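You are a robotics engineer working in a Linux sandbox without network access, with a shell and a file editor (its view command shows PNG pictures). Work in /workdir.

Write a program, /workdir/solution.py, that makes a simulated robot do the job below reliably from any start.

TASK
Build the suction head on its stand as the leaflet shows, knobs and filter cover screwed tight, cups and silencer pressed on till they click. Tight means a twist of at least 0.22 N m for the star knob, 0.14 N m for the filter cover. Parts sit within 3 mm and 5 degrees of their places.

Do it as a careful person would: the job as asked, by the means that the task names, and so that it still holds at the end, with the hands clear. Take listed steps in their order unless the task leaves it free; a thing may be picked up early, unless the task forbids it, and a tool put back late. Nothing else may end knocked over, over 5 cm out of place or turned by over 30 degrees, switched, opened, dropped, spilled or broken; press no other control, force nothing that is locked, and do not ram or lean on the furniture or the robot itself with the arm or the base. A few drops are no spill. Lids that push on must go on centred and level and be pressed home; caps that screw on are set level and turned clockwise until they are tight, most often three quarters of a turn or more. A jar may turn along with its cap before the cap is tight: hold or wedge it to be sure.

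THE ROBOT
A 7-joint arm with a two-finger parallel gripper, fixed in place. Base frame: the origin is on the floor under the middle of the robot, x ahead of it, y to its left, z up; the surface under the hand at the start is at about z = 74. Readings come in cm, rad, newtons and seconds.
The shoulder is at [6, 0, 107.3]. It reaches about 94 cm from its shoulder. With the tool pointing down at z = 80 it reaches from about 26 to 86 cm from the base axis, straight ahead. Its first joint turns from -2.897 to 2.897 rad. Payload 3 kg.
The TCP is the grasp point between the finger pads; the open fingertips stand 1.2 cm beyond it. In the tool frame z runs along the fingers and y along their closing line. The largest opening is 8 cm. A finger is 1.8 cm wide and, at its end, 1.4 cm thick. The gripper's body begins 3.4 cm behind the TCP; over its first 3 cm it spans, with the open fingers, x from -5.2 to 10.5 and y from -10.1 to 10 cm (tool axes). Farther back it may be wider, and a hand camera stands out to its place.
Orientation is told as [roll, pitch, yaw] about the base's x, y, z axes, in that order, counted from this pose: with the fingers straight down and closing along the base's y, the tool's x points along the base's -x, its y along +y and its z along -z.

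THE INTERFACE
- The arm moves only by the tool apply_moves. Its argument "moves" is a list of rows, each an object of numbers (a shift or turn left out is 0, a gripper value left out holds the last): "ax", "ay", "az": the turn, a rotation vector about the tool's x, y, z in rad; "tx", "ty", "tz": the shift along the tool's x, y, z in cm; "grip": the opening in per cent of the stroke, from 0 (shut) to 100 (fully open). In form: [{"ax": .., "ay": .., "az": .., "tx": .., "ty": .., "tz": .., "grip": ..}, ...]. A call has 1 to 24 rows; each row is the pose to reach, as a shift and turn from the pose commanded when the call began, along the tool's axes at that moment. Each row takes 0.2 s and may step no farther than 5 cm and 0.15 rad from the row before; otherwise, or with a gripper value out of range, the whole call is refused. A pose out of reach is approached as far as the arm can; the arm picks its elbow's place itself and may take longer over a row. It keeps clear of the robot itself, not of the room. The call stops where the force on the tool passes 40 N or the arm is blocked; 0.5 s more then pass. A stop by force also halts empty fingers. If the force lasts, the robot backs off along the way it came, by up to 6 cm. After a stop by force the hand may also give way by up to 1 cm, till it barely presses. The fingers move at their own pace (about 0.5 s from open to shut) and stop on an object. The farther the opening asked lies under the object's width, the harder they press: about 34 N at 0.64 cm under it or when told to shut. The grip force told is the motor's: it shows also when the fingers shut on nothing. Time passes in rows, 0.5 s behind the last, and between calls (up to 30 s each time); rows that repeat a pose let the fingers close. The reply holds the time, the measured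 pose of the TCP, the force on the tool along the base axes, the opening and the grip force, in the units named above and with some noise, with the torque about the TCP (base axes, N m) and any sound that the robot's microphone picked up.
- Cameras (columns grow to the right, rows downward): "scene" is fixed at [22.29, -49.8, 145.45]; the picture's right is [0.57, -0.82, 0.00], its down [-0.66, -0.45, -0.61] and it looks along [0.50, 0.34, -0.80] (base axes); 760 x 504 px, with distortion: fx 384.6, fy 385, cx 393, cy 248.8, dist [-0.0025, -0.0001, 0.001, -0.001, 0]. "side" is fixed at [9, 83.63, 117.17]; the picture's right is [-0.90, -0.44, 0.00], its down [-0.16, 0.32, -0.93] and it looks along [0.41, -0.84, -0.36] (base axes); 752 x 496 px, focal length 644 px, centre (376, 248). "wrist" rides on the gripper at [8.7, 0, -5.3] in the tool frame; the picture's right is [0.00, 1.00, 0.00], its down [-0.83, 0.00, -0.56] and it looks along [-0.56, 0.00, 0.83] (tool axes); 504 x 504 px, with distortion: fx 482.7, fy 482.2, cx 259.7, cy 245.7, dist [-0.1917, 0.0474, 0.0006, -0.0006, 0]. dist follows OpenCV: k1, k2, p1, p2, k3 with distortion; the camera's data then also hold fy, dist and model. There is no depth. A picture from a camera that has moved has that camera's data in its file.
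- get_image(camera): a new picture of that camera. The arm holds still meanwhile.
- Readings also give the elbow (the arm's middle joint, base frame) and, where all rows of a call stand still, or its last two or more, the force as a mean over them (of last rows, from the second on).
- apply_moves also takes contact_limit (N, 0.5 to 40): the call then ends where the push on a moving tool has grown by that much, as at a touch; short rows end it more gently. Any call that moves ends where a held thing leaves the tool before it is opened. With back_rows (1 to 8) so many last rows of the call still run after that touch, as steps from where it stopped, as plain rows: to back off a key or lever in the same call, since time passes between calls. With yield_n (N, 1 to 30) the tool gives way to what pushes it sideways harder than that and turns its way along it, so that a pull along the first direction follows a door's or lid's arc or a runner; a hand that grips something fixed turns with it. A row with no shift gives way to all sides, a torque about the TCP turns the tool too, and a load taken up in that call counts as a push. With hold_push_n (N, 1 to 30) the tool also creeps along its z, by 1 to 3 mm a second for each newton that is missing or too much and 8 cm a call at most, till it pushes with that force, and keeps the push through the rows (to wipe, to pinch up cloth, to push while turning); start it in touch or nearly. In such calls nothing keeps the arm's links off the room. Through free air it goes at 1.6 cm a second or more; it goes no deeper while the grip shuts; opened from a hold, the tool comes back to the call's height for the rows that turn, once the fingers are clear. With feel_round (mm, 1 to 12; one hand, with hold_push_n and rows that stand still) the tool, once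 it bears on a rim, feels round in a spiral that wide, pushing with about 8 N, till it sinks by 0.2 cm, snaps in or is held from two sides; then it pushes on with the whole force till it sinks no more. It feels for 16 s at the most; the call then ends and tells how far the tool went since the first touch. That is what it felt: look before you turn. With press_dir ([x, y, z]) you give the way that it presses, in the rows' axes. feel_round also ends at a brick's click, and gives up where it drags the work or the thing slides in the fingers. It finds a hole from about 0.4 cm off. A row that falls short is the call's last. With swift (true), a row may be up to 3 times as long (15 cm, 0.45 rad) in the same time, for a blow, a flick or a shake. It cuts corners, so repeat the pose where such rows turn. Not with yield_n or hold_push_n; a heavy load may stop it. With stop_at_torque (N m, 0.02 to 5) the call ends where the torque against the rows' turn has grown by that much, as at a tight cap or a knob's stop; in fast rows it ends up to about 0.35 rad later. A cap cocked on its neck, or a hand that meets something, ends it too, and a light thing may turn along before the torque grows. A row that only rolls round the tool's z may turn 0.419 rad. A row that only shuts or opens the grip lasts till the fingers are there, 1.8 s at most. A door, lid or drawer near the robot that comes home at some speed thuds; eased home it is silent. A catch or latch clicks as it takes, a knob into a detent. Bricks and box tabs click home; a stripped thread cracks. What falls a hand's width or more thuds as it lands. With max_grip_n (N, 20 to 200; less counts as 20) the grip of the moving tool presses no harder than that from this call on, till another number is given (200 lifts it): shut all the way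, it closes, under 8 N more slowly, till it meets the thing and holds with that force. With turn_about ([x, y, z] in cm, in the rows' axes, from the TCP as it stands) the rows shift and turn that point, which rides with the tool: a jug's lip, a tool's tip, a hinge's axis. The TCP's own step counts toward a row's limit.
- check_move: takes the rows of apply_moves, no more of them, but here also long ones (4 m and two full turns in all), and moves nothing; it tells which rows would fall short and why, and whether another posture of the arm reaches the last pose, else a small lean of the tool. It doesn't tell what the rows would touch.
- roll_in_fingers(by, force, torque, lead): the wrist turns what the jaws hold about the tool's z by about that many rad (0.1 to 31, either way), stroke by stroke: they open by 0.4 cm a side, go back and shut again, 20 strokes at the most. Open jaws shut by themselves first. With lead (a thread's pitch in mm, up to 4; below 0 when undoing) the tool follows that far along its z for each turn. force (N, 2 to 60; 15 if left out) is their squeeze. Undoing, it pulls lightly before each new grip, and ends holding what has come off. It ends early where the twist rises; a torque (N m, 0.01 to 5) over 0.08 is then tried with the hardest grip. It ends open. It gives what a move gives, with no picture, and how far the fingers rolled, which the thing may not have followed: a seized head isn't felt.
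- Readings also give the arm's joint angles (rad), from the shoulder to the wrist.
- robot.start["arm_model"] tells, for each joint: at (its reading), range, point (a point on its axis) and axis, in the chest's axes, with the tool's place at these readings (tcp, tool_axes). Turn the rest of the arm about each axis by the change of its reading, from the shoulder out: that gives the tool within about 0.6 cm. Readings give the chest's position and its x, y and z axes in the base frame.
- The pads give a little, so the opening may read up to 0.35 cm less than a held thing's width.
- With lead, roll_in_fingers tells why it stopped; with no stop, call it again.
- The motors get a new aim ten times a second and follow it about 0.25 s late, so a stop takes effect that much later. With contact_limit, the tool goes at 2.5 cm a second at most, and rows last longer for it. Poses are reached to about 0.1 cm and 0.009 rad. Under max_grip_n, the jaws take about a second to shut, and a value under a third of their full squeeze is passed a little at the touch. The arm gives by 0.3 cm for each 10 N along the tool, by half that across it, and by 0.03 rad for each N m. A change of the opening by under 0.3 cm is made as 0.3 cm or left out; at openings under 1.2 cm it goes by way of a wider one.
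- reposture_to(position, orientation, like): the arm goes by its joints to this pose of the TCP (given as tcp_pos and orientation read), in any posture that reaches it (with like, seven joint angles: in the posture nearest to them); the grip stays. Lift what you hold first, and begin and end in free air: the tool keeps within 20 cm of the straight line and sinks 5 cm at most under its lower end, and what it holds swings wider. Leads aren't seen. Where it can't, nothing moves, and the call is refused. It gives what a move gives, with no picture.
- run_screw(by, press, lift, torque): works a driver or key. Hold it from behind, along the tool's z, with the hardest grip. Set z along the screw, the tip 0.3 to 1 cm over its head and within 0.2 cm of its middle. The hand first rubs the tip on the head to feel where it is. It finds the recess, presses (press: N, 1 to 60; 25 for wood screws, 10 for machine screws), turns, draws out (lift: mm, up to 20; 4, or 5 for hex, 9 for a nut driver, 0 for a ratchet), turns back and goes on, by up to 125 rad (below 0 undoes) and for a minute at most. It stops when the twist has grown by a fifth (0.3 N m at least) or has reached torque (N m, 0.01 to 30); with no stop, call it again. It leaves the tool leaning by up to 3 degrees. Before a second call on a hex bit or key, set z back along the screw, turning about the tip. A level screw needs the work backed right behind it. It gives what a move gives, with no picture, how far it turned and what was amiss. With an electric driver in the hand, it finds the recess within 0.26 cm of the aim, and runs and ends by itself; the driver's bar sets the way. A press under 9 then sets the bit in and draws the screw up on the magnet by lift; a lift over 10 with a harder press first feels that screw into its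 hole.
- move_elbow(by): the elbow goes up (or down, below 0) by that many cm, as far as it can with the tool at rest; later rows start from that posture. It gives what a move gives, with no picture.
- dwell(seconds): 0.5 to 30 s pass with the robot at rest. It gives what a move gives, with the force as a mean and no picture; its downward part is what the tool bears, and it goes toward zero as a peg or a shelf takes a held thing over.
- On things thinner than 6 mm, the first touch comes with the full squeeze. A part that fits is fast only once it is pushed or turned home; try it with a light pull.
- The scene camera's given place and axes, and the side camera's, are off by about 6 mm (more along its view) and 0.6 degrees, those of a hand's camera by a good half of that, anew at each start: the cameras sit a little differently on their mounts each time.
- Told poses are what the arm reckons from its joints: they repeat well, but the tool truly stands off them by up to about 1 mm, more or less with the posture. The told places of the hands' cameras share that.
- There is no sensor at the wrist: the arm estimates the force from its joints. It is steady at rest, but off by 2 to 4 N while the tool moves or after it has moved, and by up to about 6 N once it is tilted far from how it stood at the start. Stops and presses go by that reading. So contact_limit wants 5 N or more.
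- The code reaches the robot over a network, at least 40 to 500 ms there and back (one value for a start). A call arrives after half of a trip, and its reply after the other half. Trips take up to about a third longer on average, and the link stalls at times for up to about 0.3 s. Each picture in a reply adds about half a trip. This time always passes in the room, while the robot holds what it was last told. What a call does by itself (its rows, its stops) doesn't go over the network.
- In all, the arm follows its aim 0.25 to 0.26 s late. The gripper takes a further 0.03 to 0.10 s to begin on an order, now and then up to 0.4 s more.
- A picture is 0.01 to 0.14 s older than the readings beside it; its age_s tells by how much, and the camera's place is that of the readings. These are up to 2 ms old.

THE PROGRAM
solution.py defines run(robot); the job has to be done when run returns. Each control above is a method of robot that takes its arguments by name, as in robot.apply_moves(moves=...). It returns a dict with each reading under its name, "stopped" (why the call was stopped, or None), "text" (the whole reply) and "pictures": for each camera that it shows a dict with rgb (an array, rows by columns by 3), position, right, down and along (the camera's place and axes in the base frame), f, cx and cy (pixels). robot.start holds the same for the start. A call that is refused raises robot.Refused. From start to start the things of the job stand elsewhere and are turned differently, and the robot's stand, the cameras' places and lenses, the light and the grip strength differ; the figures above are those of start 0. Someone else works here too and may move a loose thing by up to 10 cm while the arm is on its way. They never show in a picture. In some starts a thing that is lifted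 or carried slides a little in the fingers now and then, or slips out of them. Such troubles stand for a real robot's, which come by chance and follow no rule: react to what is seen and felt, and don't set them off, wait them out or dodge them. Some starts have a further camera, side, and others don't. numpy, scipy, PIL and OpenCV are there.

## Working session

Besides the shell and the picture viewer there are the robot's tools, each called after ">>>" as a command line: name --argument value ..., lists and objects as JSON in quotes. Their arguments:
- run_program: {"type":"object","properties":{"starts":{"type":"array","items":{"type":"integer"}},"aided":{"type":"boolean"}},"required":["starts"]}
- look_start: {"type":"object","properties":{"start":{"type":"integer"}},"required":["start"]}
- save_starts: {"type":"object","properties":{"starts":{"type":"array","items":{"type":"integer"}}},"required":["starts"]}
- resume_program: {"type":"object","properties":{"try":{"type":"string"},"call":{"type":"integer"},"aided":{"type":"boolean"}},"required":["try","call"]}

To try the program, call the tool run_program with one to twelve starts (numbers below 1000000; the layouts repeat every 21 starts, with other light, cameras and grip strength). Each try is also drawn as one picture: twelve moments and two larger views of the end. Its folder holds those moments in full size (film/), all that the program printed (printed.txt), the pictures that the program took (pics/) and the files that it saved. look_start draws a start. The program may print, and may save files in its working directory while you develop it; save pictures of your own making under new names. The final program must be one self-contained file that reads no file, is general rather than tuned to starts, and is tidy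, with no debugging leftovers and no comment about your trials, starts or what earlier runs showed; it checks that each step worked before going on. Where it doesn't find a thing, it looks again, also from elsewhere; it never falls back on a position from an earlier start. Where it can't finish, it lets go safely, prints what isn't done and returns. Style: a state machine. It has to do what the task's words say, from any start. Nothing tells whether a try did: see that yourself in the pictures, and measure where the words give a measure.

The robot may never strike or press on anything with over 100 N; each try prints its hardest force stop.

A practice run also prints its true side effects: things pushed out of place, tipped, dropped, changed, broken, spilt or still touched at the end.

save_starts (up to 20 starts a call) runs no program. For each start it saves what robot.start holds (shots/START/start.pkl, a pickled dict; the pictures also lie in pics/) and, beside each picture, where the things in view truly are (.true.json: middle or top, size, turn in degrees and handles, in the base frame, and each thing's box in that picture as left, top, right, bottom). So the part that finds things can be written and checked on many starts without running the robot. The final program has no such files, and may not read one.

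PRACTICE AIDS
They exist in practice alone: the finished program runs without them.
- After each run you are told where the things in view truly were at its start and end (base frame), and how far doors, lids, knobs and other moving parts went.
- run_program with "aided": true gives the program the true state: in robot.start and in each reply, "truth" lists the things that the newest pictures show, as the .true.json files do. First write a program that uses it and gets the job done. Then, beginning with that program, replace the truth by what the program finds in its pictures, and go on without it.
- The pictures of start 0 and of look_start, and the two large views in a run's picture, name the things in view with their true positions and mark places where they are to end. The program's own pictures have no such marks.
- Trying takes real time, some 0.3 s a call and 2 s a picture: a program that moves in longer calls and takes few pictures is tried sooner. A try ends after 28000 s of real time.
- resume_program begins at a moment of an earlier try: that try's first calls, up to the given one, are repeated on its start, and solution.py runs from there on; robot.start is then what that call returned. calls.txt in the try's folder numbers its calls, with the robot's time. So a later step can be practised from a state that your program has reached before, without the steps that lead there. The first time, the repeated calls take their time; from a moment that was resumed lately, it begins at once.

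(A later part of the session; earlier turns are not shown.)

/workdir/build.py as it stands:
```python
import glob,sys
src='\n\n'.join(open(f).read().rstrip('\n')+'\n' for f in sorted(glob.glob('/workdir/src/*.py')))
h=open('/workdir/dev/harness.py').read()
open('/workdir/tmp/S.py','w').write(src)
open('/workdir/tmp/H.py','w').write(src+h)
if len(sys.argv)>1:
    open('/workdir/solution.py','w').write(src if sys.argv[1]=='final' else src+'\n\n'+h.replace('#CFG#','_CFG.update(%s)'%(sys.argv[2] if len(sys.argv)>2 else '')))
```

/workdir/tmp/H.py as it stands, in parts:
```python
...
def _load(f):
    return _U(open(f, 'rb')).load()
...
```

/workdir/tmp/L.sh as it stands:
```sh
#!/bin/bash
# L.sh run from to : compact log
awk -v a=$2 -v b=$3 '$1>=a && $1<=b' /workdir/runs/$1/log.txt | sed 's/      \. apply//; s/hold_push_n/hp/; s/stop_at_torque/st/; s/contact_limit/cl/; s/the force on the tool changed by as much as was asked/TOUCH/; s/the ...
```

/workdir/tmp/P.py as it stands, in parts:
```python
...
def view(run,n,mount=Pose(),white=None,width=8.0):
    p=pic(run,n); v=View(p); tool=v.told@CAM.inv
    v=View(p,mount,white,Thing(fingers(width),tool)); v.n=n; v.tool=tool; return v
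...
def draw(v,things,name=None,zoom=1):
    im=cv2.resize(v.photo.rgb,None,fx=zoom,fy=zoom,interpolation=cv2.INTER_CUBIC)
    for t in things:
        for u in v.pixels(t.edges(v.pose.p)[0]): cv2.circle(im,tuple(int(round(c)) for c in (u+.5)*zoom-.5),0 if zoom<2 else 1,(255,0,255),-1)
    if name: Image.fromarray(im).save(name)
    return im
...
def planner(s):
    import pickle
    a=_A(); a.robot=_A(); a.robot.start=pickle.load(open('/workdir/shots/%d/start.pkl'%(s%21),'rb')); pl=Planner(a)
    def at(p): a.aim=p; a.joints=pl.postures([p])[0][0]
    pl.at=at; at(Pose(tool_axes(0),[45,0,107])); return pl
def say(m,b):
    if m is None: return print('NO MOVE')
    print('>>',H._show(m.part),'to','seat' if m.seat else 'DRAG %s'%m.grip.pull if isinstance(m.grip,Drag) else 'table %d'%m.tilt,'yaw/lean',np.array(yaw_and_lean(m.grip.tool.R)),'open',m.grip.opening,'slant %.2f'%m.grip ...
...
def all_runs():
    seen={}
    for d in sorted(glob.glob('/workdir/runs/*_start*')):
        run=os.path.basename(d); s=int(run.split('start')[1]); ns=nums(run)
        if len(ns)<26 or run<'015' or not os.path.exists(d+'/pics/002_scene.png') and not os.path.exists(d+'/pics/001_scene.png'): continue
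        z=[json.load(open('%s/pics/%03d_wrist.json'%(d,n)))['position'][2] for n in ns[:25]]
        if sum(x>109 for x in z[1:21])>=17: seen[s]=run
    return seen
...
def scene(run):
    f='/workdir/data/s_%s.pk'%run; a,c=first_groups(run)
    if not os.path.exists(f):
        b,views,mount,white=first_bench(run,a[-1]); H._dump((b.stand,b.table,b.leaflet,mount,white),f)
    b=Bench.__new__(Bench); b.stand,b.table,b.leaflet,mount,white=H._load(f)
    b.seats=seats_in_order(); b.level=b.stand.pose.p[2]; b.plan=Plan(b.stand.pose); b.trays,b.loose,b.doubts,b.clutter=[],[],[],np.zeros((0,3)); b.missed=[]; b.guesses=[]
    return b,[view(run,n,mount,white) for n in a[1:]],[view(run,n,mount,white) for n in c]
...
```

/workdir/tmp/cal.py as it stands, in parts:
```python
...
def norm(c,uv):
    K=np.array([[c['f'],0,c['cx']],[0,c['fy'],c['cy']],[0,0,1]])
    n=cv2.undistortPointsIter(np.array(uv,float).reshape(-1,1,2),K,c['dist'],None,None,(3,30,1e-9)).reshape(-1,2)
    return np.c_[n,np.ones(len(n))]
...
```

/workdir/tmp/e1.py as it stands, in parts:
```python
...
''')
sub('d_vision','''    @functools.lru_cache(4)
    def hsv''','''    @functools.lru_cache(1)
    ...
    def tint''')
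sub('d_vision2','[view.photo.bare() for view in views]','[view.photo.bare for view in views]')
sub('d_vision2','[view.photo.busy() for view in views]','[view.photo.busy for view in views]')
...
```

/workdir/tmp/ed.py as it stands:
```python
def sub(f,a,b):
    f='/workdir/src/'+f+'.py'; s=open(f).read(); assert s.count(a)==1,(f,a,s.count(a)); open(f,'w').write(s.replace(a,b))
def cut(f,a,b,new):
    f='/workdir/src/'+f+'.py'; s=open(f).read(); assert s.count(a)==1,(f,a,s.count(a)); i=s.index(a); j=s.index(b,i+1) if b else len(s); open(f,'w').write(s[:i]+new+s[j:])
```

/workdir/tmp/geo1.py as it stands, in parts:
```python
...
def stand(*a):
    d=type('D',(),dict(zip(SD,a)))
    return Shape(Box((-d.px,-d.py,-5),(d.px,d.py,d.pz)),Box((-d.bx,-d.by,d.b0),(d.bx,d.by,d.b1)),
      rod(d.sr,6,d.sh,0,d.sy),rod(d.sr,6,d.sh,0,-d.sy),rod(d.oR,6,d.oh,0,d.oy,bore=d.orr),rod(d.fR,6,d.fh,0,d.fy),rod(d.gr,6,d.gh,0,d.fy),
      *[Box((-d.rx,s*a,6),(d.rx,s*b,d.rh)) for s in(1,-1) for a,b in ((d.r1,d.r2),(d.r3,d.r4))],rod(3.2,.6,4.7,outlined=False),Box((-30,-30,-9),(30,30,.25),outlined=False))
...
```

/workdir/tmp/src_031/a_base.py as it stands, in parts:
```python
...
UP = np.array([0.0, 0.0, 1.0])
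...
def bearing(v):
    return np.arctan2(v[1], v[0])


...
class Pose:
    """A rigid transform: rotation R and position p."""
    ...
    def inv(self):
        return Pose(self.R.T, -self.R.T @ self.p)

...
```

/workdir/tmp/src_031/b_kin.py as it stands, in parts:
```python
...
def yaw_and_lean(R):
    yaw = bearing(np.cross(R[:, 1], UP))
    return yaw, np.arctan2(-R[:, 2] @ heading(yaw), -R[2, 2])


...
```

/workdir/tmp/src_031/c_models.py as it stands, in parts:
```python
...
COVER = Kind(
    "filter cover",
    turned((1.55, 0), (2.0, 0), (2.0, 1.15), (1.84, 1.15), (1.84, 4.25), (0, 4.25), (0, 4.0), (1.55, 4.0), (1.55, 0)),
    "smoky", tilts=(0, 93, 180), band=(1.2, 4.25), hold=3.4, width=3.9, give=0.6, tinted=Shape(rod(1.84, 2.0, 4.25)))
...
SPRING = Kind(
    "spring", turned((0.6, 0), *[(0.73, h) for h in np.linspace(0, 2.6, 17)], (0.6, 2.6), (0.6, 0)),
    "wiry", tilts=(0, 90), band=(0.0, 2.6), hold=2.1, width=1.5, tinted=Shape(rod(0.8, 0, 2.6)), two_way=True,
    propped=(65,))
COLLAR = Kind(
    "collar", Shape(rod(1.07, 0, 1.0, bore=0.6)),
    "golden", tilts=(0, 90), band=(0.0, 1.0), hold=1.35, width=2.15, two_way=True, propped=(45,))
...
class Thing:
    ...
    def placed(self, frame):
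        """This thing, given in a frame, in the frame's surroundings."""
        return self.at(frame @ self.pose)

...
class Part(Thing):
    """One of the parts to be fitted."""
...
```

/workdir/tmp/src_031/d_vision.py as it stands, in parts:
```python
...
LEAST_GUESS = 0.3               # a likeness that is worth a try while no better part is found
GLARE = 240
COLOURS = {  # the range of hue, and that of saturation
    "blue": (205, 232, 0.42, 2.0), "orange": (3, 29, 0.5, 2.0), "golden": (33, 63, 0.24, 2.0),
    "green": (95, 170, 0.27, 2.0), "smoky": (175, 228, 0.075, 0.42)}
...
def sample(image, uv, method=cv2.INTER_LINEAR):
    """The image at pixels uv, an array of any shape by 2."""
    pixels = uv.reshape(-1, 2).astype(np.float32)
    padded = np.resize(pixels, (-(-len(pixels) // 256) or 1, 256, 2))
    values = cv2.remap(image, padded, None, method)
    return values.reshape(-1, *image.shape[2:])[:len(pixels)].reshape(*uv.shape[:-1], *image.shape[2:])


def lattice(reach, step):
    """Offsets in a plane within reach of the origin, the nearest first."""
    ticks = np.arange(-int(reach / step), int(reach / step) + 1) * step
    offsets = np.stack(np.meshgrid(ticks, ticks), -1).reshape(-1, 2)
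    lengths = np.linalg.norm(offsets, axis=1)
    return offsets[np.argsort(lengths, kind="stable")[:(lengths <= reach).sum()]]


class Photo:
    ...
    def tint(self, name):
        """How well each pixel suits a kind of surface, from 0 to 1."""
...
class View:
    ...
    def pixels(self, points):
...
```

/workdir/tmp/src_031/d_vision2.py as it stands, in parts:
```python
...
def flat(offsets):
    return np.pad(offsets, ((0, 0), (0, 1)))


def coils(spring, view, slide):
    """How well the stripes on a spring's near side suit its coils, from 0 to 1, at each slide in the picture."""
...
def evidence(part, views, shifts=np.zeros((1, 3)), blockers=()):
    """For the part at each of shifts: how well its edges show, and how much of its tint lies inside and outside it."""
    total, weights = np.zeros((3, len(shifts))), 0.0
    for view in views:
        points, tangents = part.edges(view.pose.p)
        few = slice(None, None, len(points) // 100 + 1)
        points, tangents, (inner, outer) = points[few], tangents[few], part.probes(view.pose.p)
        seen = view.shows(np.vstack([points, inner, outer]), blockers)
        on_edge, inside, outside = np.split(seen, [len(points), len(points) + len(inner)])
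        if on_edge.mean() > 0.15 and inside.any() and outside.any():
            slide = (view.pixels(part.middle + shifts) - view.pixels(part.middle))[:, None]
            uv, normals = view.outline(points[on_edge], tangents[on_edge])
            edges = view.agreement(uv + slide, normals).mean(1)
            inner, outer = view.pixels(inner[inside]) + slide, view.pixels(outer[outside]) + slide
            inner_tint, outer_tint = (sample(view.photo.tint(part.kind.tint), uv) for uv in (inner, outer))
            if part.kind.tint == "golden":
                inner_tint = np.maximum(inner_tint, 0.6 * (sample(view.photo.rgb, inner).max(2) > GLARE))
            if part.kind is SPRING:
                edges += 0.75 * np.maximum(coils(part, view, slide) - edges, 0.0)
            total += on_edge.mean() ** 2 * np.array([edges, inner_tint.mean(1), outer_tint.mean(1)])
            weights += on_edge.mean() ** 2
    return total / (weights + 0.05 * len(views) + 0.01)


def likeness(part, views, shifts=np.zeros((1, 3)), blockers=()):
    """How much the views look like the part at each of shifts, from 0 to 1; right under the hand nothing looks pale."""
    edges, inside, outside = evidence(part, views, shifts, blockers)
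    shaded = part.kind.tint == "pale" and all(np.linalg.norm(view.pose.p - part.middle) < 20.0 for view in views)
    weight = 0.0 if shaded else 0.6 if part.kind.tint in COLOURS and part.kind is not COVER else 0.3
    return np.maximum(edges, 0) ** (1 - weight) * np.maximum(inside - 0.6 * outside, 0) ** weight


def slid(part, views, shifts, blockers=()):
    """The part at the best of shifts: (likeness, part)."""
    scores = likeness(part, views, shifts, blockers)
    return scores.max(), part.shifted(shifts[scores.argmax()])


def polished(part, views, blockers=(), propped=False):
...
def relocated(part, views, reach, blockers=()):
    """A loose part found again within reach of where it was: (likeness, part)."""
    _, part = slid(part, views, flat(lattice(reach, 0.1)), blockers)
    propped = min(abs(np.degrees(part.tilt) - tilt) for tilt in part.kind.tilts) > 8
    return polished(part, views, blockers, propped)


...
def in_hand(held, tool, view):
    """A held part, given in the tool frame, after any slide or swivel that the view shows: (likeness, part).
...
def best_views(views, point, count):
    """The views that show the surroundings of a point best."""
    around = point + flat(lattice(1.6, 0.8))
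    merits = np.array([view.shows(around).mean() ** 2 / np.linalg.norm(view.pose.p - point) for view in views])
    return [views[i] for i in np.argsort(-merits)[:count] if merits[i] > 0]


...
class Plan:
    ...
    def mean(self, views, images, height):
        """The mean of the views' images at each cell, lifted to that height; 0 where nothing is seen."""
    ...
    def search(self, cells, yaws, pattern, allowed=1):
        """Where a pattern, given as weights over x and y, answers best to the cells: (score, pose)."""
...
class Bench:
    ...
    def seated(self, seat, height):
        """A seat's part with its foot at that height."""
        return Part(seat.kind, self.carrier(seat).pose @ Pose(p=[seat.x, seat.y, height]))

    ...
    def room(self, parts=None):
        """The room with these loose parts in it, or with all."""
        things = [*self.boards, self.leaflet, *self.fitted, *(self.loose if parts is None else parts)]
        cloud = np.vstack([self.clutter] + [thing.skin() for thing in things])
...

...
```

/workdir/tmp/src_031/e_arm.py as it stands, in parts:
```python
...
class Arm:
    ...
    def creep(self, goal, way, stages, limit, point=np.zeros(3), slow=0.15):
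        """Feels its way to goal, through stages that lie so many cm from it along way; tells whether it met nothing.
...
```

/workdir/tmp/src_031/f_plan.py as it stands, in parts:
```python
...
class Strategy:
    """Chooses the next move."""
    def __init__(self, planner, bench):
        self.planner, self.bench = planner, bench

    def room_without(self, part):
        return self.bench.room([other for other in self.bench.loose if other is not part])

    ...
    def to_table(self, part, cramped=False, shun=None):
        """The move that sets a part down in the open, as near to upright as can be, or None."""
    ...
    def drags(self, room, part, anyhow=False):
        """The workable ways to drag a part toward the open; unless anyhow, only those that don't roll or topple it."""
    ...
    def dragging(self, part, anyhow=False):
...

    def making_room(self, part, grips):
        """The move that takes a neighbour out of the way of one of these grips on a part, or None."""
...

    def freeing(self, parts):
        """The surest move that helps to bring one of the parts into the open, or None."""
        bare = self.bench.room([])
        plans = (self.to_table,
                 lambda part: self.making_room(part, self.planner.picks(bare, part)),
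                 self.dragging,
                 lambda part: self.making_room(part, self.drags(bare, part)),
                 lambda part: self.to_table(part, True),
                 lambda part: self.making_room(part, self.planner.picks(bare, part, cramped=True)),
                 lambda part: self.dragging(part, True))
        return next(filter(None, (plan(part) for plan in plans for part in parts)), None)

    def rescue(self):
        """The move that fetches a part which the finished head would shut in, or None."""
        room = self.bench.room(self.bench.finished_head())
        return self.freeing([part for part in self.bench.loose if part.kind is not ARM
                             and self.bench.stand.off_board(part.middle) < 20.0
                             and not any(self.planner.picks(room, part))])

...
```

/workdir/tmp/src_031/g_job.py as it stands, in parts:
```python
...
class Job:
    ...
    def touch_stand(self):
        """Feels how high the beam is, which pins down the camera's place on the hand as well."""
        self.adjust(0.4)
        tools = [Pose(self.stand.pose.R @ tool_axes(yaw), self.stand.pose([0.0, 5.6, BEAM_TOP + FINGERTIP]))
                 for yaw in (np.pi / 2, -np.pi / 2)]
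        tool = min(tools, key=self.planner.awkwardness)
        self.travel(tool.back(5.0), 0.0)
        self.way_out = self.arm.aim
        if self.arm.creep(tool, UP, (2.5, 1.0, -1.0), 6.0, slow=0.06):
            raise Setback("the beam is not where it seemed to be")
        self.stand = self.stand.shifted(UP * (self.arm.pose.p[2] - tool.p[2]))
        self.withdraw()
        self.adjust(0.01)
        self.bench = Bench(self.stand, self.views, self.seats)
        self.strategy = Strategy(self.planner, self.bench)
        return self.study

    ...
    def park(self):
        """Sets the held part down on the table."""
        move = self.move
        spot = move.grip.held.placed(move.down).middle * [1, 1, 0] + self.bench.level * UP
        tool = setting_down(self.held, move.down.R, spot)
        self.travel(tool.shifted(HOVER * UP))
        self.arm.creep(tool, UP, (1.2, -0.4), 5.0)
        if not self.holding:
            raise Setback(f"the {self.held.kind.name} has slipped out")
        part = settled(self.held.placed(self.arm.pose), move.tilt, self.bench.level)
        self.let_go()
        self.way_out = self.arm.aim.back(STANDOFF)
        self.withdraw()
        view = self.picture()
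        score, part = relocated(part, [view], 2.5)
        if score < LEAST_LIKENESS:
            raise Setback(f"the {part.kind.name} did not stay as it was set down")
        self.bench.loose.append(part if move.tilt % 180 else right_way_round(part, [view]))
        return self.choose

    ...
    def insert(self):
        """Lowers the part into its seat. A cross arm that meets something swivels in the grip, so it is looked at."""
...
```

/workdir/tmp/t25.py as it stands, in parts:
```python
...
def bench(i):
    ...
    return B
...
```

View /workdir/tmp/a.png

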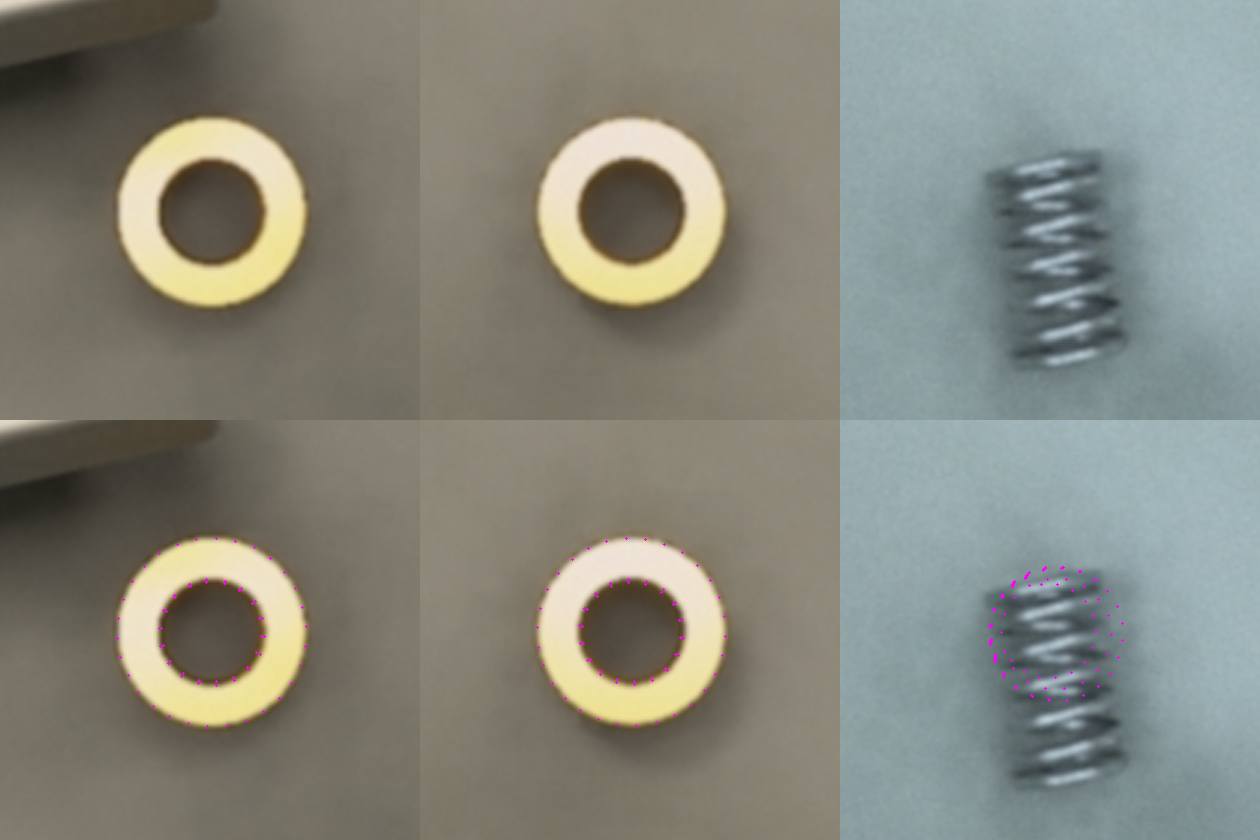

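```bash
cd /workdir; bash tmp/L.sh 031_start107 298 331 | cut -c1-170; ls runs/031_start107/hand_03[0-7]*; cat > tmp/z5.py <<'E'
import sys,time; sys.path.insert(0,'/workdir/tmp')
from P import *
ims=[]
for f in sys.argv[1:]:
    (held,tool,v),_=H._load('runs/%s.pk'%f)
    sc,p=in_hand(held,tool,v); ims.append(np.vstack([draw(v,[],None,1),draw(v,[p.placed(tool)],None,1)]))
Image.fromarray(np.hstack(ims)).save('tmp/a.png')
E
python3 tmp/z5.py 031_start107/hand_0315 031_start107/hand_0321 031_start107/hand_0329
```

```text
 298 relocated 0.78 cross arm [38.02 35.46 77.1 ] t0 moved [0.11 0.05 0. ] 
 298 REACH_IN 
 299 1 [33.91 39.84 85.76] F [ 0. -1. 0.] Mz -0.04 w 2.41 g 0 
 300 8 {'cl': 7.0} [34.21 40.37 81.85] F [-1. -1. 2.] Mz 0.09 w 2.41 g 0 
 301 14 {'cl': 7.0} [34.37 40.71 79.87] F [-2. -1. 2.] Mz -0.03 w 2.41 g 0 
 302 11 {'cl': 7.0} [34.43 40.89 78.39] F [-0. -1. 2.] Mz 0.02 w 2.41 g 0 
 302 GRASP 
 303 1 [34.43 40.9 78.39] F [-1. -1. 2.] Mz 0.06 w 0.96 g 33 
 304 1 [34.41 40.9 78.43] F [-1. -1. 1.] Mz 0.06 w 0.96 g 33 
 305 5 [33.9 39.87 85.79] F [-0. -0. -1.] Mz -0.07 w 0.96 g 33 
 305 CARRY 
 306 14 [57.34 38.13 90.78] F [-1. 0. -1.] Mz -0.08 w 0.96 g 33 
 306 ALIGN 
 307 in_hand 0.56 cross arm foot [ 3.41 -5.92 3.9 ] change [-0.12 -0.1 0.04] [-0. -0.01 -0.03] 
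 308 1 [57.27 38.24 90.69] F [-1. 1. -2.] Mz -0.07 w 0.96 g 33 
 308 target [52.59 33.58 81.01] vs stand [-0.03 -9.46 7. ]
 308 INSERT 
 309 11 {'cl': 6.0} [57.24 38.2 89.15] F [-1. -0. -1.] Mz 0.15 w 0.96 g 33 
 310 5 {'cl': 6.0} [57.37 38.14 88.43] F [ 0. 0. -1.] Mz -0.01 w 0.96 g 33 
 311 4 {'cl': 6.0} [57.32 38.11 87.86] F [-1. -0. -0.] Mz 0.24 w 0.96 g 33 
 312 19 {'cl': 6.0} [57.31 38.11 87.61] F [0. 0. 1.] Mz 0.11 w 0.96 g 33 row 6: TOUCH
 313 in_hand 0.52 cross arm foot [ 3.31 -5.88 4.01] change [-0.1 0.04 0.11] [ 0. -0.03 0.01] 
 314 3 [57.2 38.19 90.63] F [-1. -1. -1.] Mz -0.09 w 0.96 g 33 
 314 ALIGN 
 315 in_hand 0.53 cross arm foot [ 3.35 -5.85 4. ] change [ 0.04 0.02 -0.01] [0. 0. 0.] 
 316 1 [57.15 38.16 90.65] F [-0. 0. -0.] Mz 0.01 w 0.96 g 33 
 316 target [52.56 33.58 81.01] vs stand [-0.05 -9.43 7. ]
 316 INSERT 
 317 11 {'cl': 6.0} [57.14 38.17 89.14] F [-1. 1. -2.] Mz -0.04 w 0.96 g 33 
 318 5 {'cl': 6.0} [57.23 38.13 88.5 ] F [-1. -0. -0.] Mz 0.08 w 0.96 g 33 
 319 4 {'cl': 6.0} [57.24 38.1 87.9 ] F [-0. -2. -1.] Mz 0.03 w 0.96 g 34 
 320 19 {'cl': 6.0} [57.19 38.11 87.64] F [-1. -0. 0.] Mz -0.01 w 0.96 g 33 row 6: TOUCH
 321 in_hand 0.55 cross arm foot [ 3.37 -5.87 3.99] change [ 0.02 -0.02 -0.01] [-0. 0. -0.] 
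 322 3 [57.14 38.03 90.62] F [-1. -0. -2.] Mz 0.05 w 0.96 g 33 
 322 ALIGN 
 323 in_hand 0.53 cross arm foot [ 3.43 -5.86 3.98] change [ 0.07 0.02 -0.01] [0. 0. 0.] 
 324 1 [57.37 38.02 90.64] F [-0. 0. -0.] Mz 0.08 w 0.96 g 33 
 324 target [52.69 33.51 81.01] vs stand [-0.01 -9.57 7. ]
 324 INSERT 
 325 11 {'cl': 6.0} [57.41 38. 89.18] F [-1. -1. 0.] Mz 0.12 w 0.96 g 33 
 326 5 {'cl': 6.0} [57.39 38.04 88.48] F [-1. -1. -0.] Mz 0.18 w 0.96 g 33 
 327 4 {'cl': 6.0} [57.39 38.04 87.83] F [-0. -0. -1.] Mz 0.15 w 0.96 g 33 
 328 19 {'cl': 6.0} [57.42 38.06 87.59] F [-1. -0. 2.] Mz 0.00 w 0.96 g 34 row 6: TOUCH
 329 in_hand 0.57 cross arm foot [ 3.61 -5.86 3.88] change [ 0.18 -0.01 -0.1 ] [0. 0.03 0. ] 
 330 3 [57.37 38.03 90.6 ] F [-1. -1. -2.] Mz -0.21 w 0.96 g 33 
 330 ALIGN 
 331 in_hand 0.56 cross arm foot [ 3.61 -5.84 3.9 ] change [0. 0.03 0.02] [ 0. -0.01 0. ] 
runs/031_start107/hand_0307.pk
runs/031_start107/hand_0313.pk
runs/031_start107/hand_0315.pk
runs/031_start107/hand_0321.pk
runs/031_start107/hand_0323.pk
runs/031_start107/hand_0329.pk
runs/031_start107/hand_0331.pk
runs/031_start107/hand_0337.pk
runs/031_start107/hand_0339.pk
runs/031_start107/hand_0345.pk
runs/031_start107/hand_0347.pk
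runs/031_start107/hand_0353.pk
runs/031_start107/hand_0355.pk
runs/031_start107/hand_0361.pk
runs/031_start107/hand_0363.pk
runs/031_start107/hand_0369.pk
runs/031_start107/hand_0371.pk
```

View /workdir/tmp/a.png

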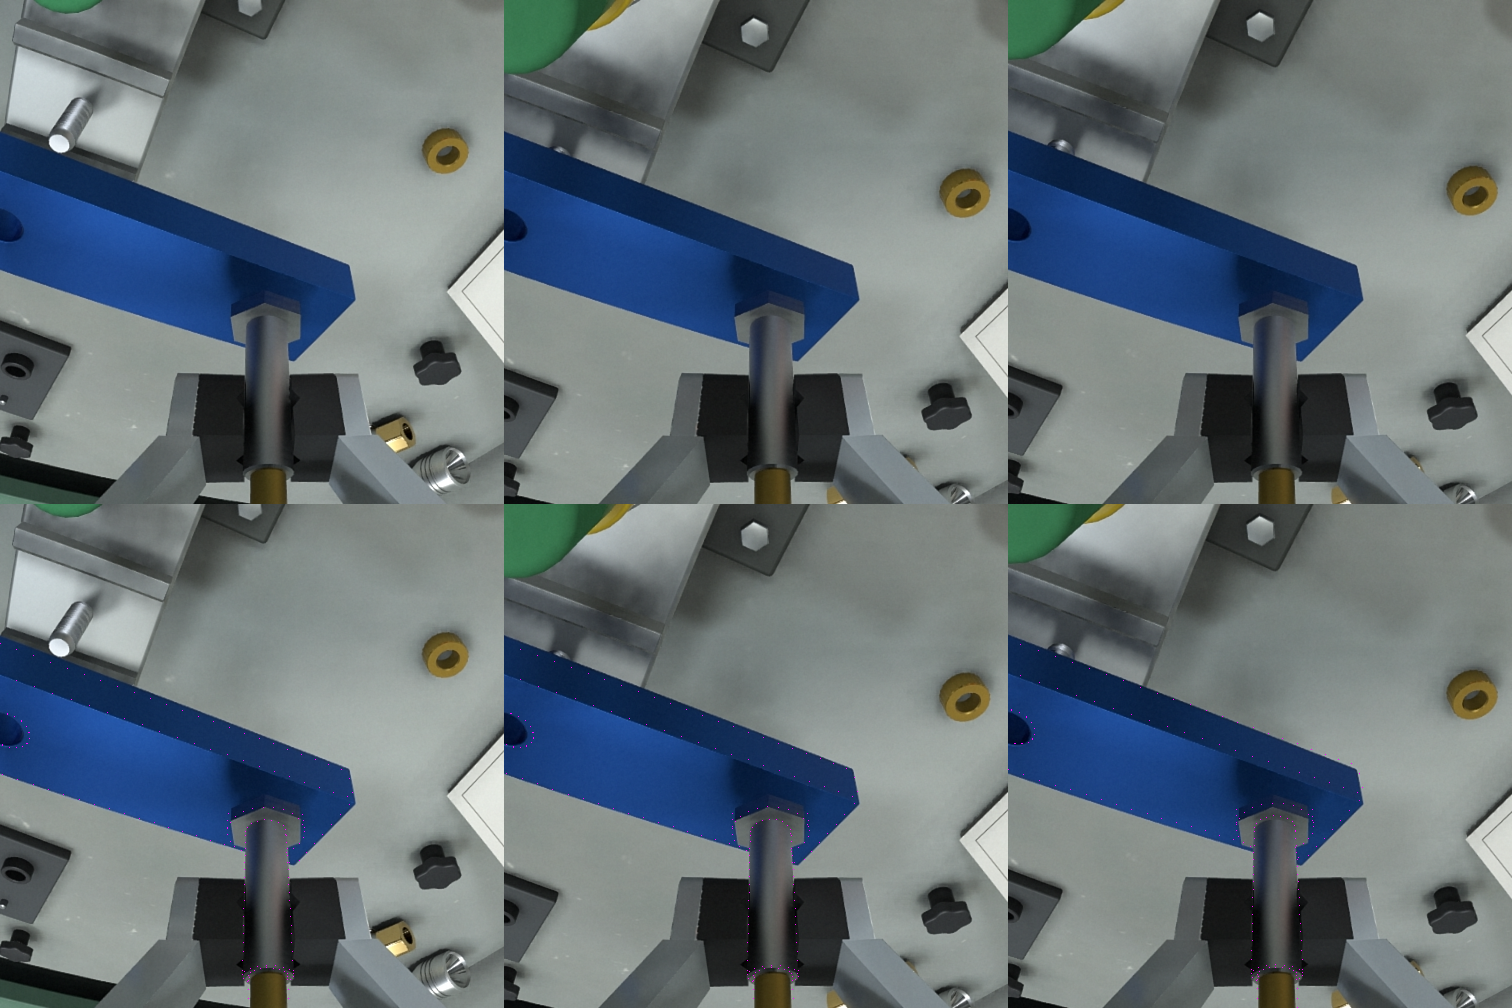

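```bash
cd /workdir; cat > tmp/z6.py <<'E'
import glob,re,numpy as np,collections
rows=[]; other=collections.defaultdict(list)
for f in sorted(glob.glob('/workdir/runs/0[23]*/log.txt')):
    cur=None
    for l in open(f):
        if ' CARRY' in l: cur=dict(n=0,foot=None,run=f.split('/')[-2],call=l.split()[0],kind=None,feel=0)
        if cur is None: continue
        m=re.search(r'in_hand [\d.]+ (.*) foot \[(.*?)\]',l)
        if m and cur['foot'] is None: cur['kind']=m[1]; cur['foot']=np.array(m[2].split(),float)
        if ' INSERT' in l: cur['n']+=1
        if 'feel_round' in l: cur['feel']+=1
        if ' RELEASE' in l or '!!!' in l:
            cur['ok']='RELEASE' in l
            if cur['kind']=='cross arm': rows.append(cur)
            elif cur['kind']: other[cur['kind']].append((cur['n'],cur['feel'],cur['ok']))
            cur=None
rows.sort(key=lambda r:abs(np.arctan2(r['foot'][1],r['foot'][0])))
print(' '.join('%.2f:%d%s'%(np.arctan2(r['foot'][1],r['foot'][0]),r['n'],'' if r['ok'] else 'X') for r in rows))
for k,v in other.items(): print(k,len(v),collections.Counter(v).most_common())
E
python3 tmp/z6.py
```

```text
0.00:1 -0.00:1 0.01:1 0.01:1 0.02:1 -0.02:1 0.03:1 -0.04:1 -0.04:1 0.04:1 -0.05:1 -0.05:1 0.05:1 -0.06:1 -0.06:1 0.07:1 -0.07:1 -0.07:1 -0.07:1 0.07:1 -0.07:1 -0.08:1 0.08:1 -0.09:1 -0.09:1 -0.09:1 0.10:1 0.11:1 0.11:1 -0.12:1 -0.13:1 -0.13:1 -0.14:1 -0.14:1 -0.14:1 -0.14:1 -0.15:1 0.15:1 -0.15:1 0.17:1 -0.18:1 -0.19:1 -0.21:1 0.22:1 0.22:1 -0.29:1 0.43:1 0.44:1 0.46:2 0.49:1 0.53:1 0.56:1 0.59:1 0.62:1 -0.63:1 -0.71:1 -0.91:1 -0.95:1 -1.05:8X -1.06:1
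ejector 36 [((1, 0, True), 36)]
filter element 33 [((1, 0, True), 31), ((1, 1, True), 2)]
filter cover 33 [((1, 0, True), 32), ((1, 1, True), 1)]
silencer 30 [((1, 0, True), 27), ((1, 1, True), 3)]
star knob 58 [((1, 0, True), 58)]
spring 116 [((1, 0, True), 57), ((1, 1, True), 55), ((2, 2, True), 3), ((2, 1, True), 1)]
collar 115 [((1, 0, True), 92), ((1, 1, True), 23)]
cup 108 [((1, 1, True), 80), ((1, 0, True), 27), ((2, 2, True), 1)]
```

```bash
cd /workdir; cat > tmp/z7.py <<'E'
import sys,time; sys.path.insert(0,'/workdir/tmp')
from P import *
for n in sys.argv[1:]:
    st=H._load('runs/031_start102/state_%04d.pk'%int(n)); b=st['bench']; pl=planner(102); S=Strategy(pl,b)
    p=[p for p in b.loose if p.kind is SPRING and not p.standing][0]; print(n,b.stand.pose.inv(p.middle),'axis',bearing(b.stand.pose.inv.R@p.pose.axis),'leaflet',b.stand.pose.inv(b.leaflet.pose.p),bearing(b.stand.pose.inv.R@b.leaflet.pose.R[:,0]))
    t=time.time(); say(S.to_table(p,True),b); print(time.time()-t)
    print([ (np.round(np.array(yaw_and_lean(b.stand.pose.inv.R@d.tool.R)),2).tolist(),np.round(b.stand.pose.inv.R@d.pull,1)[:2].tolist()) for d in itertools.islice(S.drags(S.room_without(p),p,True),12)])
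E
(python3 tmp/z7.py 88 161 > tmp/o1 2>&1 &); python3 tmp/z7.py 234 307 > tmp/o2 2>&1; while pgrep -f z7.py >/dev/null; do sleep 1; done; cat tmp/o1 tmp/o2; bash tmp/L.sh 021_start18 104 116; grep -E '>>' runs/021_start18/log.txt | head -5 | sed 's/  */ /g'
```

```text
88 [3.55 8.24 0.73] axis -1.7043500731177081 leaflet [20.21  7.95  0.14] 0.08328422025851892
>> spring [56.72 34.55 74.75] t90 to table 90 yaw/lean [1.61 0.88] open 4.4 slant 0.07 at [3.55 8.24 0.73] tool [55.74 35.82 75.78]
17.653465032577515
[([-0.0, 0.6], [4.9, 6.3]), ([-0.0, 0.6], [1.1, 7.9]), ([0.26, 0.75], [1.1, 7.9]), ([-0.0, 0.6], [7.4, 3.0]), ([0.13, 0.75], [1.1, 7.9]), ([-0.0, 0.75], [1.1, 7.9]), ([0.52, 0.92], [-3.0, 7.4]), ([-0.0, 0.6], [4.9, 6.3]), ([0.39, 0.85], [1.1, 7.9]), ([-0.0, 0.6], [1.1, 7.9]), ([0.52, 0.92], [1.1, 7.9]), ([-0.0, 0.6], [7.4, 3.0])]
161 [3.71 9.16 0.73] axis -1.7143908745765617 leaflet [20.21  7.95  0.14] 0.08328422025851892
>> spring [56.19 35.31 74.75] t90 to table 90 yaw/lean [1.73 0.87] open 3.3 slant 0.04 at [3.71 9.16 0.73] tool [55.32 36.47 75.66]
16.07420825958252
[([-0.0, 0.6], [5.0, 6.3]), ([0.13, 0.6], [5.0, 6.3]), ([-0.0, 0.6], [7.9, -1.1]), ([0.13, 0.6], [7.9, -1.1]), ([-0.0, 0.6], [7.4, 3.0]), ([-0.0, 0.6], [5.0, 6.3]), ([0.13, 0.6], [5.0, 6.3]), ([-0.0, 0.6], [0.7, 4.9]), ([0.13, 0.6], [7.4, 3.0]), ([0.13, 0.6], [0.7, 4.9]), ([-0.0, 0.6], [1.1, 7.9]), ([-0.0, 0.6], [7.9, -1.1])]
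234 [3.75 9.84 0.73] axis -1.6898601066827488 leaflet [20.21  7.95  0.14] 0.08328422025851892
>> spring [55.73 35.82 74.75] t90 to table 90 yaw/lean [1.94 0.87] open 2.9 slant -0.16 at [3.75 9.84 0.73] tool [54.93 36.83 75.68]
14.928815841674805
[([-0.0, 0.6], [7.4, 3.1]), ([-0.0, 0.6], [7.9, -1.0]), ([-0.0, 0.6], [4.8, 6.4]), ([-0.0, 0.6], [0.6, 5.0]), ([0.13, 0.6], [7.4, 3.1]), ([0.13, 0.6], [7.9, -1.0]), ([0.13, 0.6], [4.8, 6.4]), ([0.13, 0.6], [0.6, 5.0]), ([0.26, 0.75], [0.6, 5.0]), ([0.13, 0.75], [0.6, 5.0]), ([-0.0, 0.75], [0.6, 5.0]), ([-0.13, 0.75], [0.6, 5.0])]
307 [ 3.93 10.87  0.73] axis -1.4409514341335254 leaflet [20.21  7.95  0.14] 0.08328422025851892
>> spring [55.13 36.67 74.74] t90 to table 90 yaw/lean [2.16 0.78] open 2.9 slant -0.11 at [ 3.93 10.87  0.73] tool [54.35 37.27 75.65]
15.05754566192627
[([-0.0, 0.6], [1.9, 4.6]), ([0.13, 0.6], [1.9, 4.6]), ([0.26, 0.6], [1.9, 4.6]), ([-0.0, 0.6], [7.9, 1.0]), ([0.13, 0.6], [7.9, 1.0]), ([-0.0, 0.6], [6.4, 4.9]), ([-0.0, 0.6], [-0.6, 5.0]), ([0.39, 0.75], [1.9, 4.6]), ([-0.0, 0.45], [1.9, 4.6]), ([0.13, 0.6], [6.4, 4.9]), ([0.13, 0.6], [-0.6, 5.0]), ([0.26, 0.6], [7.9, 1.0])]
 104 relocated 0.75 star knob [58.46 7.99 75.25] t0 moved [ 0.06 -0.03 -0. ] true-est [ 0.04 0.01 -0.05] tilt 0
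 104 CHOOSE cpu 107 mem 542
 104 >> spring [56.74 34.5 74.75] t90 to DRAG [-4.87 6.35 0. ] yaw/lean [1.05 0.75] open 0.0 slant 0.38 skew -0.92 at [3.57 8.3 0.73]
 104 APPROACH 
 105 24 [58.31 37.02 84.14] F [ 0. 0. -1.] Mz -0.19 w 0.00 g 24 
 106 relocated 0.48 spring [56.72 34.38 74.75] t90 moved [-0.02 -0.12 -0. ] true-est [-0.02 0.22 -0.05] tilt 90
 106 REACH_IN 
 107 1 [58.28 36.9 84.14] F [-0. 0. -1.] Mz -0.14 w 0.00 g 24 
 108 8 {'cl': 7.0} [57.51 35.61 80.43] F [ 0. -1. -1.] Mz -0.11 w 0.00 g 24 
 109 14 {'cl': 7.0} [57.16 35.08 78.5 ] F [-0. 0. -1.] Mz 0.03 w 0.00 g 24 
 110 11 {'cl': 7.0} [56.8 34.5 77.1] F [-1. -1. 0.] Mz -0.10 w 0.00 g 25 
 110 DRAG 
 111 8 {'hp': 5.0} [56.87 34.56 76.9 ] F [-2. -1. 5.] Mz -0.06 w 0.00 g 24 
 112 23 {'hp': 5.0} [52.19 40.75 75.5 ] F [ 2. -4. 7.] Mz 0.02 w 0.00 g 24 
 113 1 [51.89 40.87 75.68] F [-2. -0. 1.] Mz -0.12 w 0.00 g 23 
 113 !!! drag Setback('the spring has stuck') 
 113 RECOVER 
 114 5 [53.33 43.25 82.7 ] F [ 0. -0. -1.] Mz -0.17 w 0.00 g 24 
 114 SURVEY 
 115 20 [ 73.04 -15.7 106.47] F [-1. 1. -0.] Mz 0.00 w 8.01 g 0 
 73 164.7 >> cross arm [76.06 12.86 77.1 ] t0 to table 0 yaw/lean [0.15 0. ] open 2.4 slant 0.00 skew 0.00 at [ 1.93 -20.67 3.08]
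 89 230.5 >> star knob [65.35 15.13 75.25] t0 to table 0 yaw/lean [ 0.95 -0.53] open 4.9 slant 0.00 skew -0.00 at [ -4.04 -11.49 1.23]
 104 268.2 >> spring [56.74 34.5 74.75] t90 to DRAG [-4.87 6.35 0. ] yaw/lean [1.05 0.75] open 0.0 slant 0.38 skew -0.92 at [3.57 8.3 0.73]
 181 430.4 >> spring [55.41 36.37 74.75] t90 to table 90 yaw/lean [2.21 0.75] open 2.9 slant 0.00 skew 0.00 at [ 3.95 10.57 0.73]
 196 478.5 >> ejector [51.81 9.53 76.12] t0 to seat yaw/lean [0.24 0. ] open 3.6 slant 0.00 skew -0.00 at [-17.57 -5.87 2.09]
```

```bash
cd /workdir; python3 - <<'E'
import sys; sys.path.insert(0,'tmp')
from ed import *
sub('d_vision','GLARE = 240\n','')
cut('d_vision2','''            inner, outer = view.pixels(inner[inside])''','''def slid(''','''            if part.kind is SPRING:
                edges += 0.75 * np.maximum(coils(part, view, slide) - edges, 0.0)
            tints = [sample(view.photo.tint(part.kind.tint), view.pixels(probes) + slide).mean(1)
                     for probes in (inner[inside], outer[outside])]
            total += on_edge.mean() ** 2 * np.array([edges, *tints])
            weights += on_edge.mean() ** 2
    return total / (weights + 0.05 * len(views) + 0.01)


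def likeness(part, views, shifts=np.zeros((1, 3)), blockers=()):
    """How much the views look like the part at each of shifts, from 0 to 1.

    Right under the hand nothing looks pale, and glare can bleach brass, which then has only its crisp edges."""
    edges, inside, outside = evidence(part, views, shifts, blockers)
    shaded = part.kind.tint == "pale" and all(np.linalg.norm(view.pose.p - part.middle) < 20.0 for view in views)
    weight = 0.0 if shaded else 0.6 if part.kind.tint in COLOURS and part.kind is not COVER else 0.3
    score = np.maximum(edges, 0) ** (1 - weight) * np.maximum(inside - 0.6 * outside, 0) ** weight
    return np.maximum(score, 2.0 * edges - 1.2) if part.kind.tint == "golden" else score


''')
open('src/e_arm.py','a').write('''
    def land(self, goal, stages, limit, slow=0.15):
        """Creeps down to a touch and tells whether there was one; one well above goal may be false and is tried again."""
        touched = not self.creep(goal, UP, stages, limit, slow=slow)
        if self.pose.p[2] > goal.p[2] + 0.4:
            touched = not self.creep(goal, UP, stages, limit + 2.0, slow=slow)
        return touched
'''.replace('Creeps down to a touch and tells whether there was one; one well above goal may be false and is tried again.','Creeps down and tells whether it touched; a touch well above goal may be false, so it is tried again.'))
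sub('g_job','if self.arm.creep(tool, UP, (2.5, 1.0, -1.0), 6.0, slow=0.06):','if not self.arm.land(tool, (2.5, 1.0, -1.0), 6.0, slow=0.06):')
sub('g_job','self.arm.creep(tool, UP, (1.2, -0.4), 5.0)','self.arm.land(tool, (1.2, -0.4), 5.0)')
sub('f_plan','''        self.planner, self.bench = planner, bench
''','''        self.planner, self.bench = planner, bench
        self.used = collections.Counter()       # how often each chancy means has been tried on each kind of part
''')
cut('f_plan','    def freeing(self','    def rescue(self','''    def freeing(self, parts):
        """The surest move that helps to bring one of the parts into the open, or None. Chancy means take turns."""
        bare, picks = self.bench.room([]), self.planner.picks
        sure = (self.to_table, lambda part: self.making_room(part, picks(bare, part)))
        chancy = (lambda part: self.dragging(part) or self.making_room(part, self.drags(bare, part)),
                  lambda part: self.to_table(part, True) or self.making_room(part, picks(bare, part, cramped=True)),
                  lambda part: self.dragging(part, True))
        move = next(filter(None, (means(part) for means in sure for part in parts)), None)
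        for rank, part in sorted(itertools.product(range(len(chancy)), parts),
                                 key=lambda option: option[0] + 0.6 * self.used[option[0], option[1].kind]):
            if move is None:
                move = chancy[rank](part)
                self.used[rank, part.kind] += bool(move and move.part is part)
        return move

''')
E
python3 build.py; awk 'length>120{print FILENAME": "FNR}' src/*.py
cat > tmp/z8.py <<'E'
import sys,time; sys.path.insert(0,'/workdir/tmp')
from P import *
for f in ('031_start103/rel_0084','031_start103/rel_0159'):
    (part,views,*a),_=H._load('runs/%s.pk'%f); print(relocated(part,views,*a)[0])
st=H._load('runs/031_start102/state_0161.pk'); b=st['bench']; pl=planner(102); S=Strategy(pl,b)
for i in range(6): say(S.rescue(),b)
E
python3 tmp/z8.py
```

```text
0.6581885372940723
0.6526989939740837
>> spring [56.19 35.31 74.75] t90 to DRAG [-2.99  4.    0.  ] yaw/lean [1.05 0.75] open 0.0 slant 0.38 at [3.71 9.16 0.73] tool [56.27 35.45 77.07]
>> spring [56.19 35.31 74.75] t90 to DRAG [-2.99  4.    0.  ] yaw/lean [1.05 0.75] open 0.0 slant 0.38 at [3.71 9.16 0.73] tool [56.27 35.45 77.07]
>> spring [56.19 35.31 74.75] t90 to table 90 yaw/lean [1.76 0.88] open 3.1 slant -0.16 at [3.71 9.16 0.73] tool [55.28 36.52 75.71]
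>> spring [56.19 35.31 74.75] t90 to DRAG [-2.99  4.    0.  ] yaw/lean [1.05 0.75] open 0.0 slant 0.38 at [3.71 9.16 0.73] tool [56.27 35.45 77.07]
>> spring [56.19 35.31 74.75] t90 to table 90 yaw/lean [1.73 0.87] open 3.3 slant -0.26 at [3.71 9.16 0.73] tool [55.33 36.47 75.66]
>> spring [56.19 35.31 74.75] t90 to DRAG [-2.99  4.    0.  ] yaw/lean [1.05 0.75] open 0.0 slant 0.38 at [3.71 9.16 0.73] tool [56.27 35.45 77.07]
```

```bash
cd /workdir; python3 - <<'E'
import sys; sys.path.insert(0,'tmp')
from ed import *
cut('f_plan','''        move = next(filter(None, (means(part)''','    def rescue(self','''        for move in filter(None, (means(part) for means in sure for part in parts)):
            return move
        for rank, part in sorted(itertools.product(range(len(chancy)), parts),
                                 key=lambda option: option[0] + 0.6 * self.used[option[0], option[1].kind]):
            move = chancy[rank](part)
            if move:
                self.used[rank, part.kind] += move.part is part
                return move
        return None

''')
E
python3 build.py; cat > tmp/z9.py <<'E'
import sys,time; sys.path.insert(0,'/workdir/tmp')
from P import *
out=[]
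for f in sorted(glob.glob('runs/031_*/seen_*.pk')):
    (part,views),_=H._load(f)
    if part.kind is SPRING and views:
        c=Part(COLLAR,part.pose@Pose(p=[0,0,2.63])); out.append(evidence(c,views,flat(lattice(.15,.05)))[0].max())
print(np.sort(out))
R=all_runs(); out=[]
for s in list(R)[:12]:
    b,views,close=scene(R[s]); p=b.seated(b.seats[0],7.05); out.append(evidence(p,best_views(views,p.middle,4),flat(lattice(.15,.05)))[0].max())
print(np.sort(out))
E
python3 tmp/z9.py; python3 tmp/z8.py | head -5; free -m
```

```text
[0.04 0.05 0.06 0.06 0.06 0.07 0.07 0.07 0.07 0.07 0.08 0.08 0.08 0.08 0.08 0.09 0.09 0.1  0.1  0.11 0.11 0.12 0.13 0.13 0.14 0.14 0.15 0.16 0.17 0.18 0.18 0.19]
[0.22 0.24 0.26 0.26 0.27 0.27 0.27 0.28 0.28 0.28 0.29 0.29]
0.6581885372940723
0.6526989939740837
>> spring [56.19 35.31 74.75] t90 to DRAG [-2.99  4.    0.  ] yaw/lean [1.05 0.75] open 0.0 slant 0.38 at [3.71 9.16 0.73] tool [56.27 35.45 77.07]
>> spring [56.19 35.31 74.75] t90 to DRAG [-2.99  4.    0.  ] yaw/lean [1.05 0.75] open 0.0 slant 0.38 at [3.71 9.16 0.73] tool [56.27 35.45 77.07]
>> spring [56.19 35.31 74.75] t90 to table 90 yaw/lean [1.76 0.88] open 3.1 slant -0.16 at [3.71 9.16 0.73] tool [55.28 36.52 75.71]
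               total        used        free      shared  buff/cache   available
Mem:            3984         393        3003          13         840        3590
Swap:              0           0           0
Traceback (most recent call last):
  File "/workdir/tmp/z8.py", line 6, in <module>
    for i in range(6): say(S.rescue(),b)
                       ~~~^^^^^^^^^^^^^^
  File "/workdir/tmp/P.py", line 54, in say
    print('>>',H._show(m.part),'to','seat' if m.seat else 'DRAG %s'%m.grip.pull if isinstance(m.grip,Drag) else 'table %d'%m.tilt,'yaw/lean',np.array(yaw_and_lean(m.grip.tool.R)),'open',m.grip.opening,'slant %.2f'%m.grip.slant,'at',b.stand.pose.inv(m.part.middle),'tool',m.grip.tool.p,flush=True)
    ~~~~~^^^^^^^^^^^^^^^^^^^^^^^^^^^^^^^^^^^^^^^^^^^^^^^^^^^^^^^^^^^^^^^^^^^^^^^^^^^^^^^^^^^^^^^^^^^^^^^^^^^^^^^^^^^^^^^^^^^^^^^^^^^^^^^^^^^^^^^^^^^^^^^^^^^^^^^^^^^^^^^^^^^^^^^^^^^^^^^^^^^^^^^^^^^^^^^^^^^^^^^^^^^^^^^^^^^^^^^^^^^^^^^^^^^^^^^^^^^^^^^^^^^^^^^^^^^^^^^^^^^^^^^^^^^^^^^^^^^^^^^^^^^^^^^
BrokenPipeError: [Errno 32] Broken pipe
Exception ignored on flushing sys.stdout:
BrokenPipeError: [Errno 32] Broken pipe
```

```bash
cd /workdir; python3 build.py dev "most=6, keep_study=False"; cp -r src tmp/src_032
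```

```text
(no output)
```

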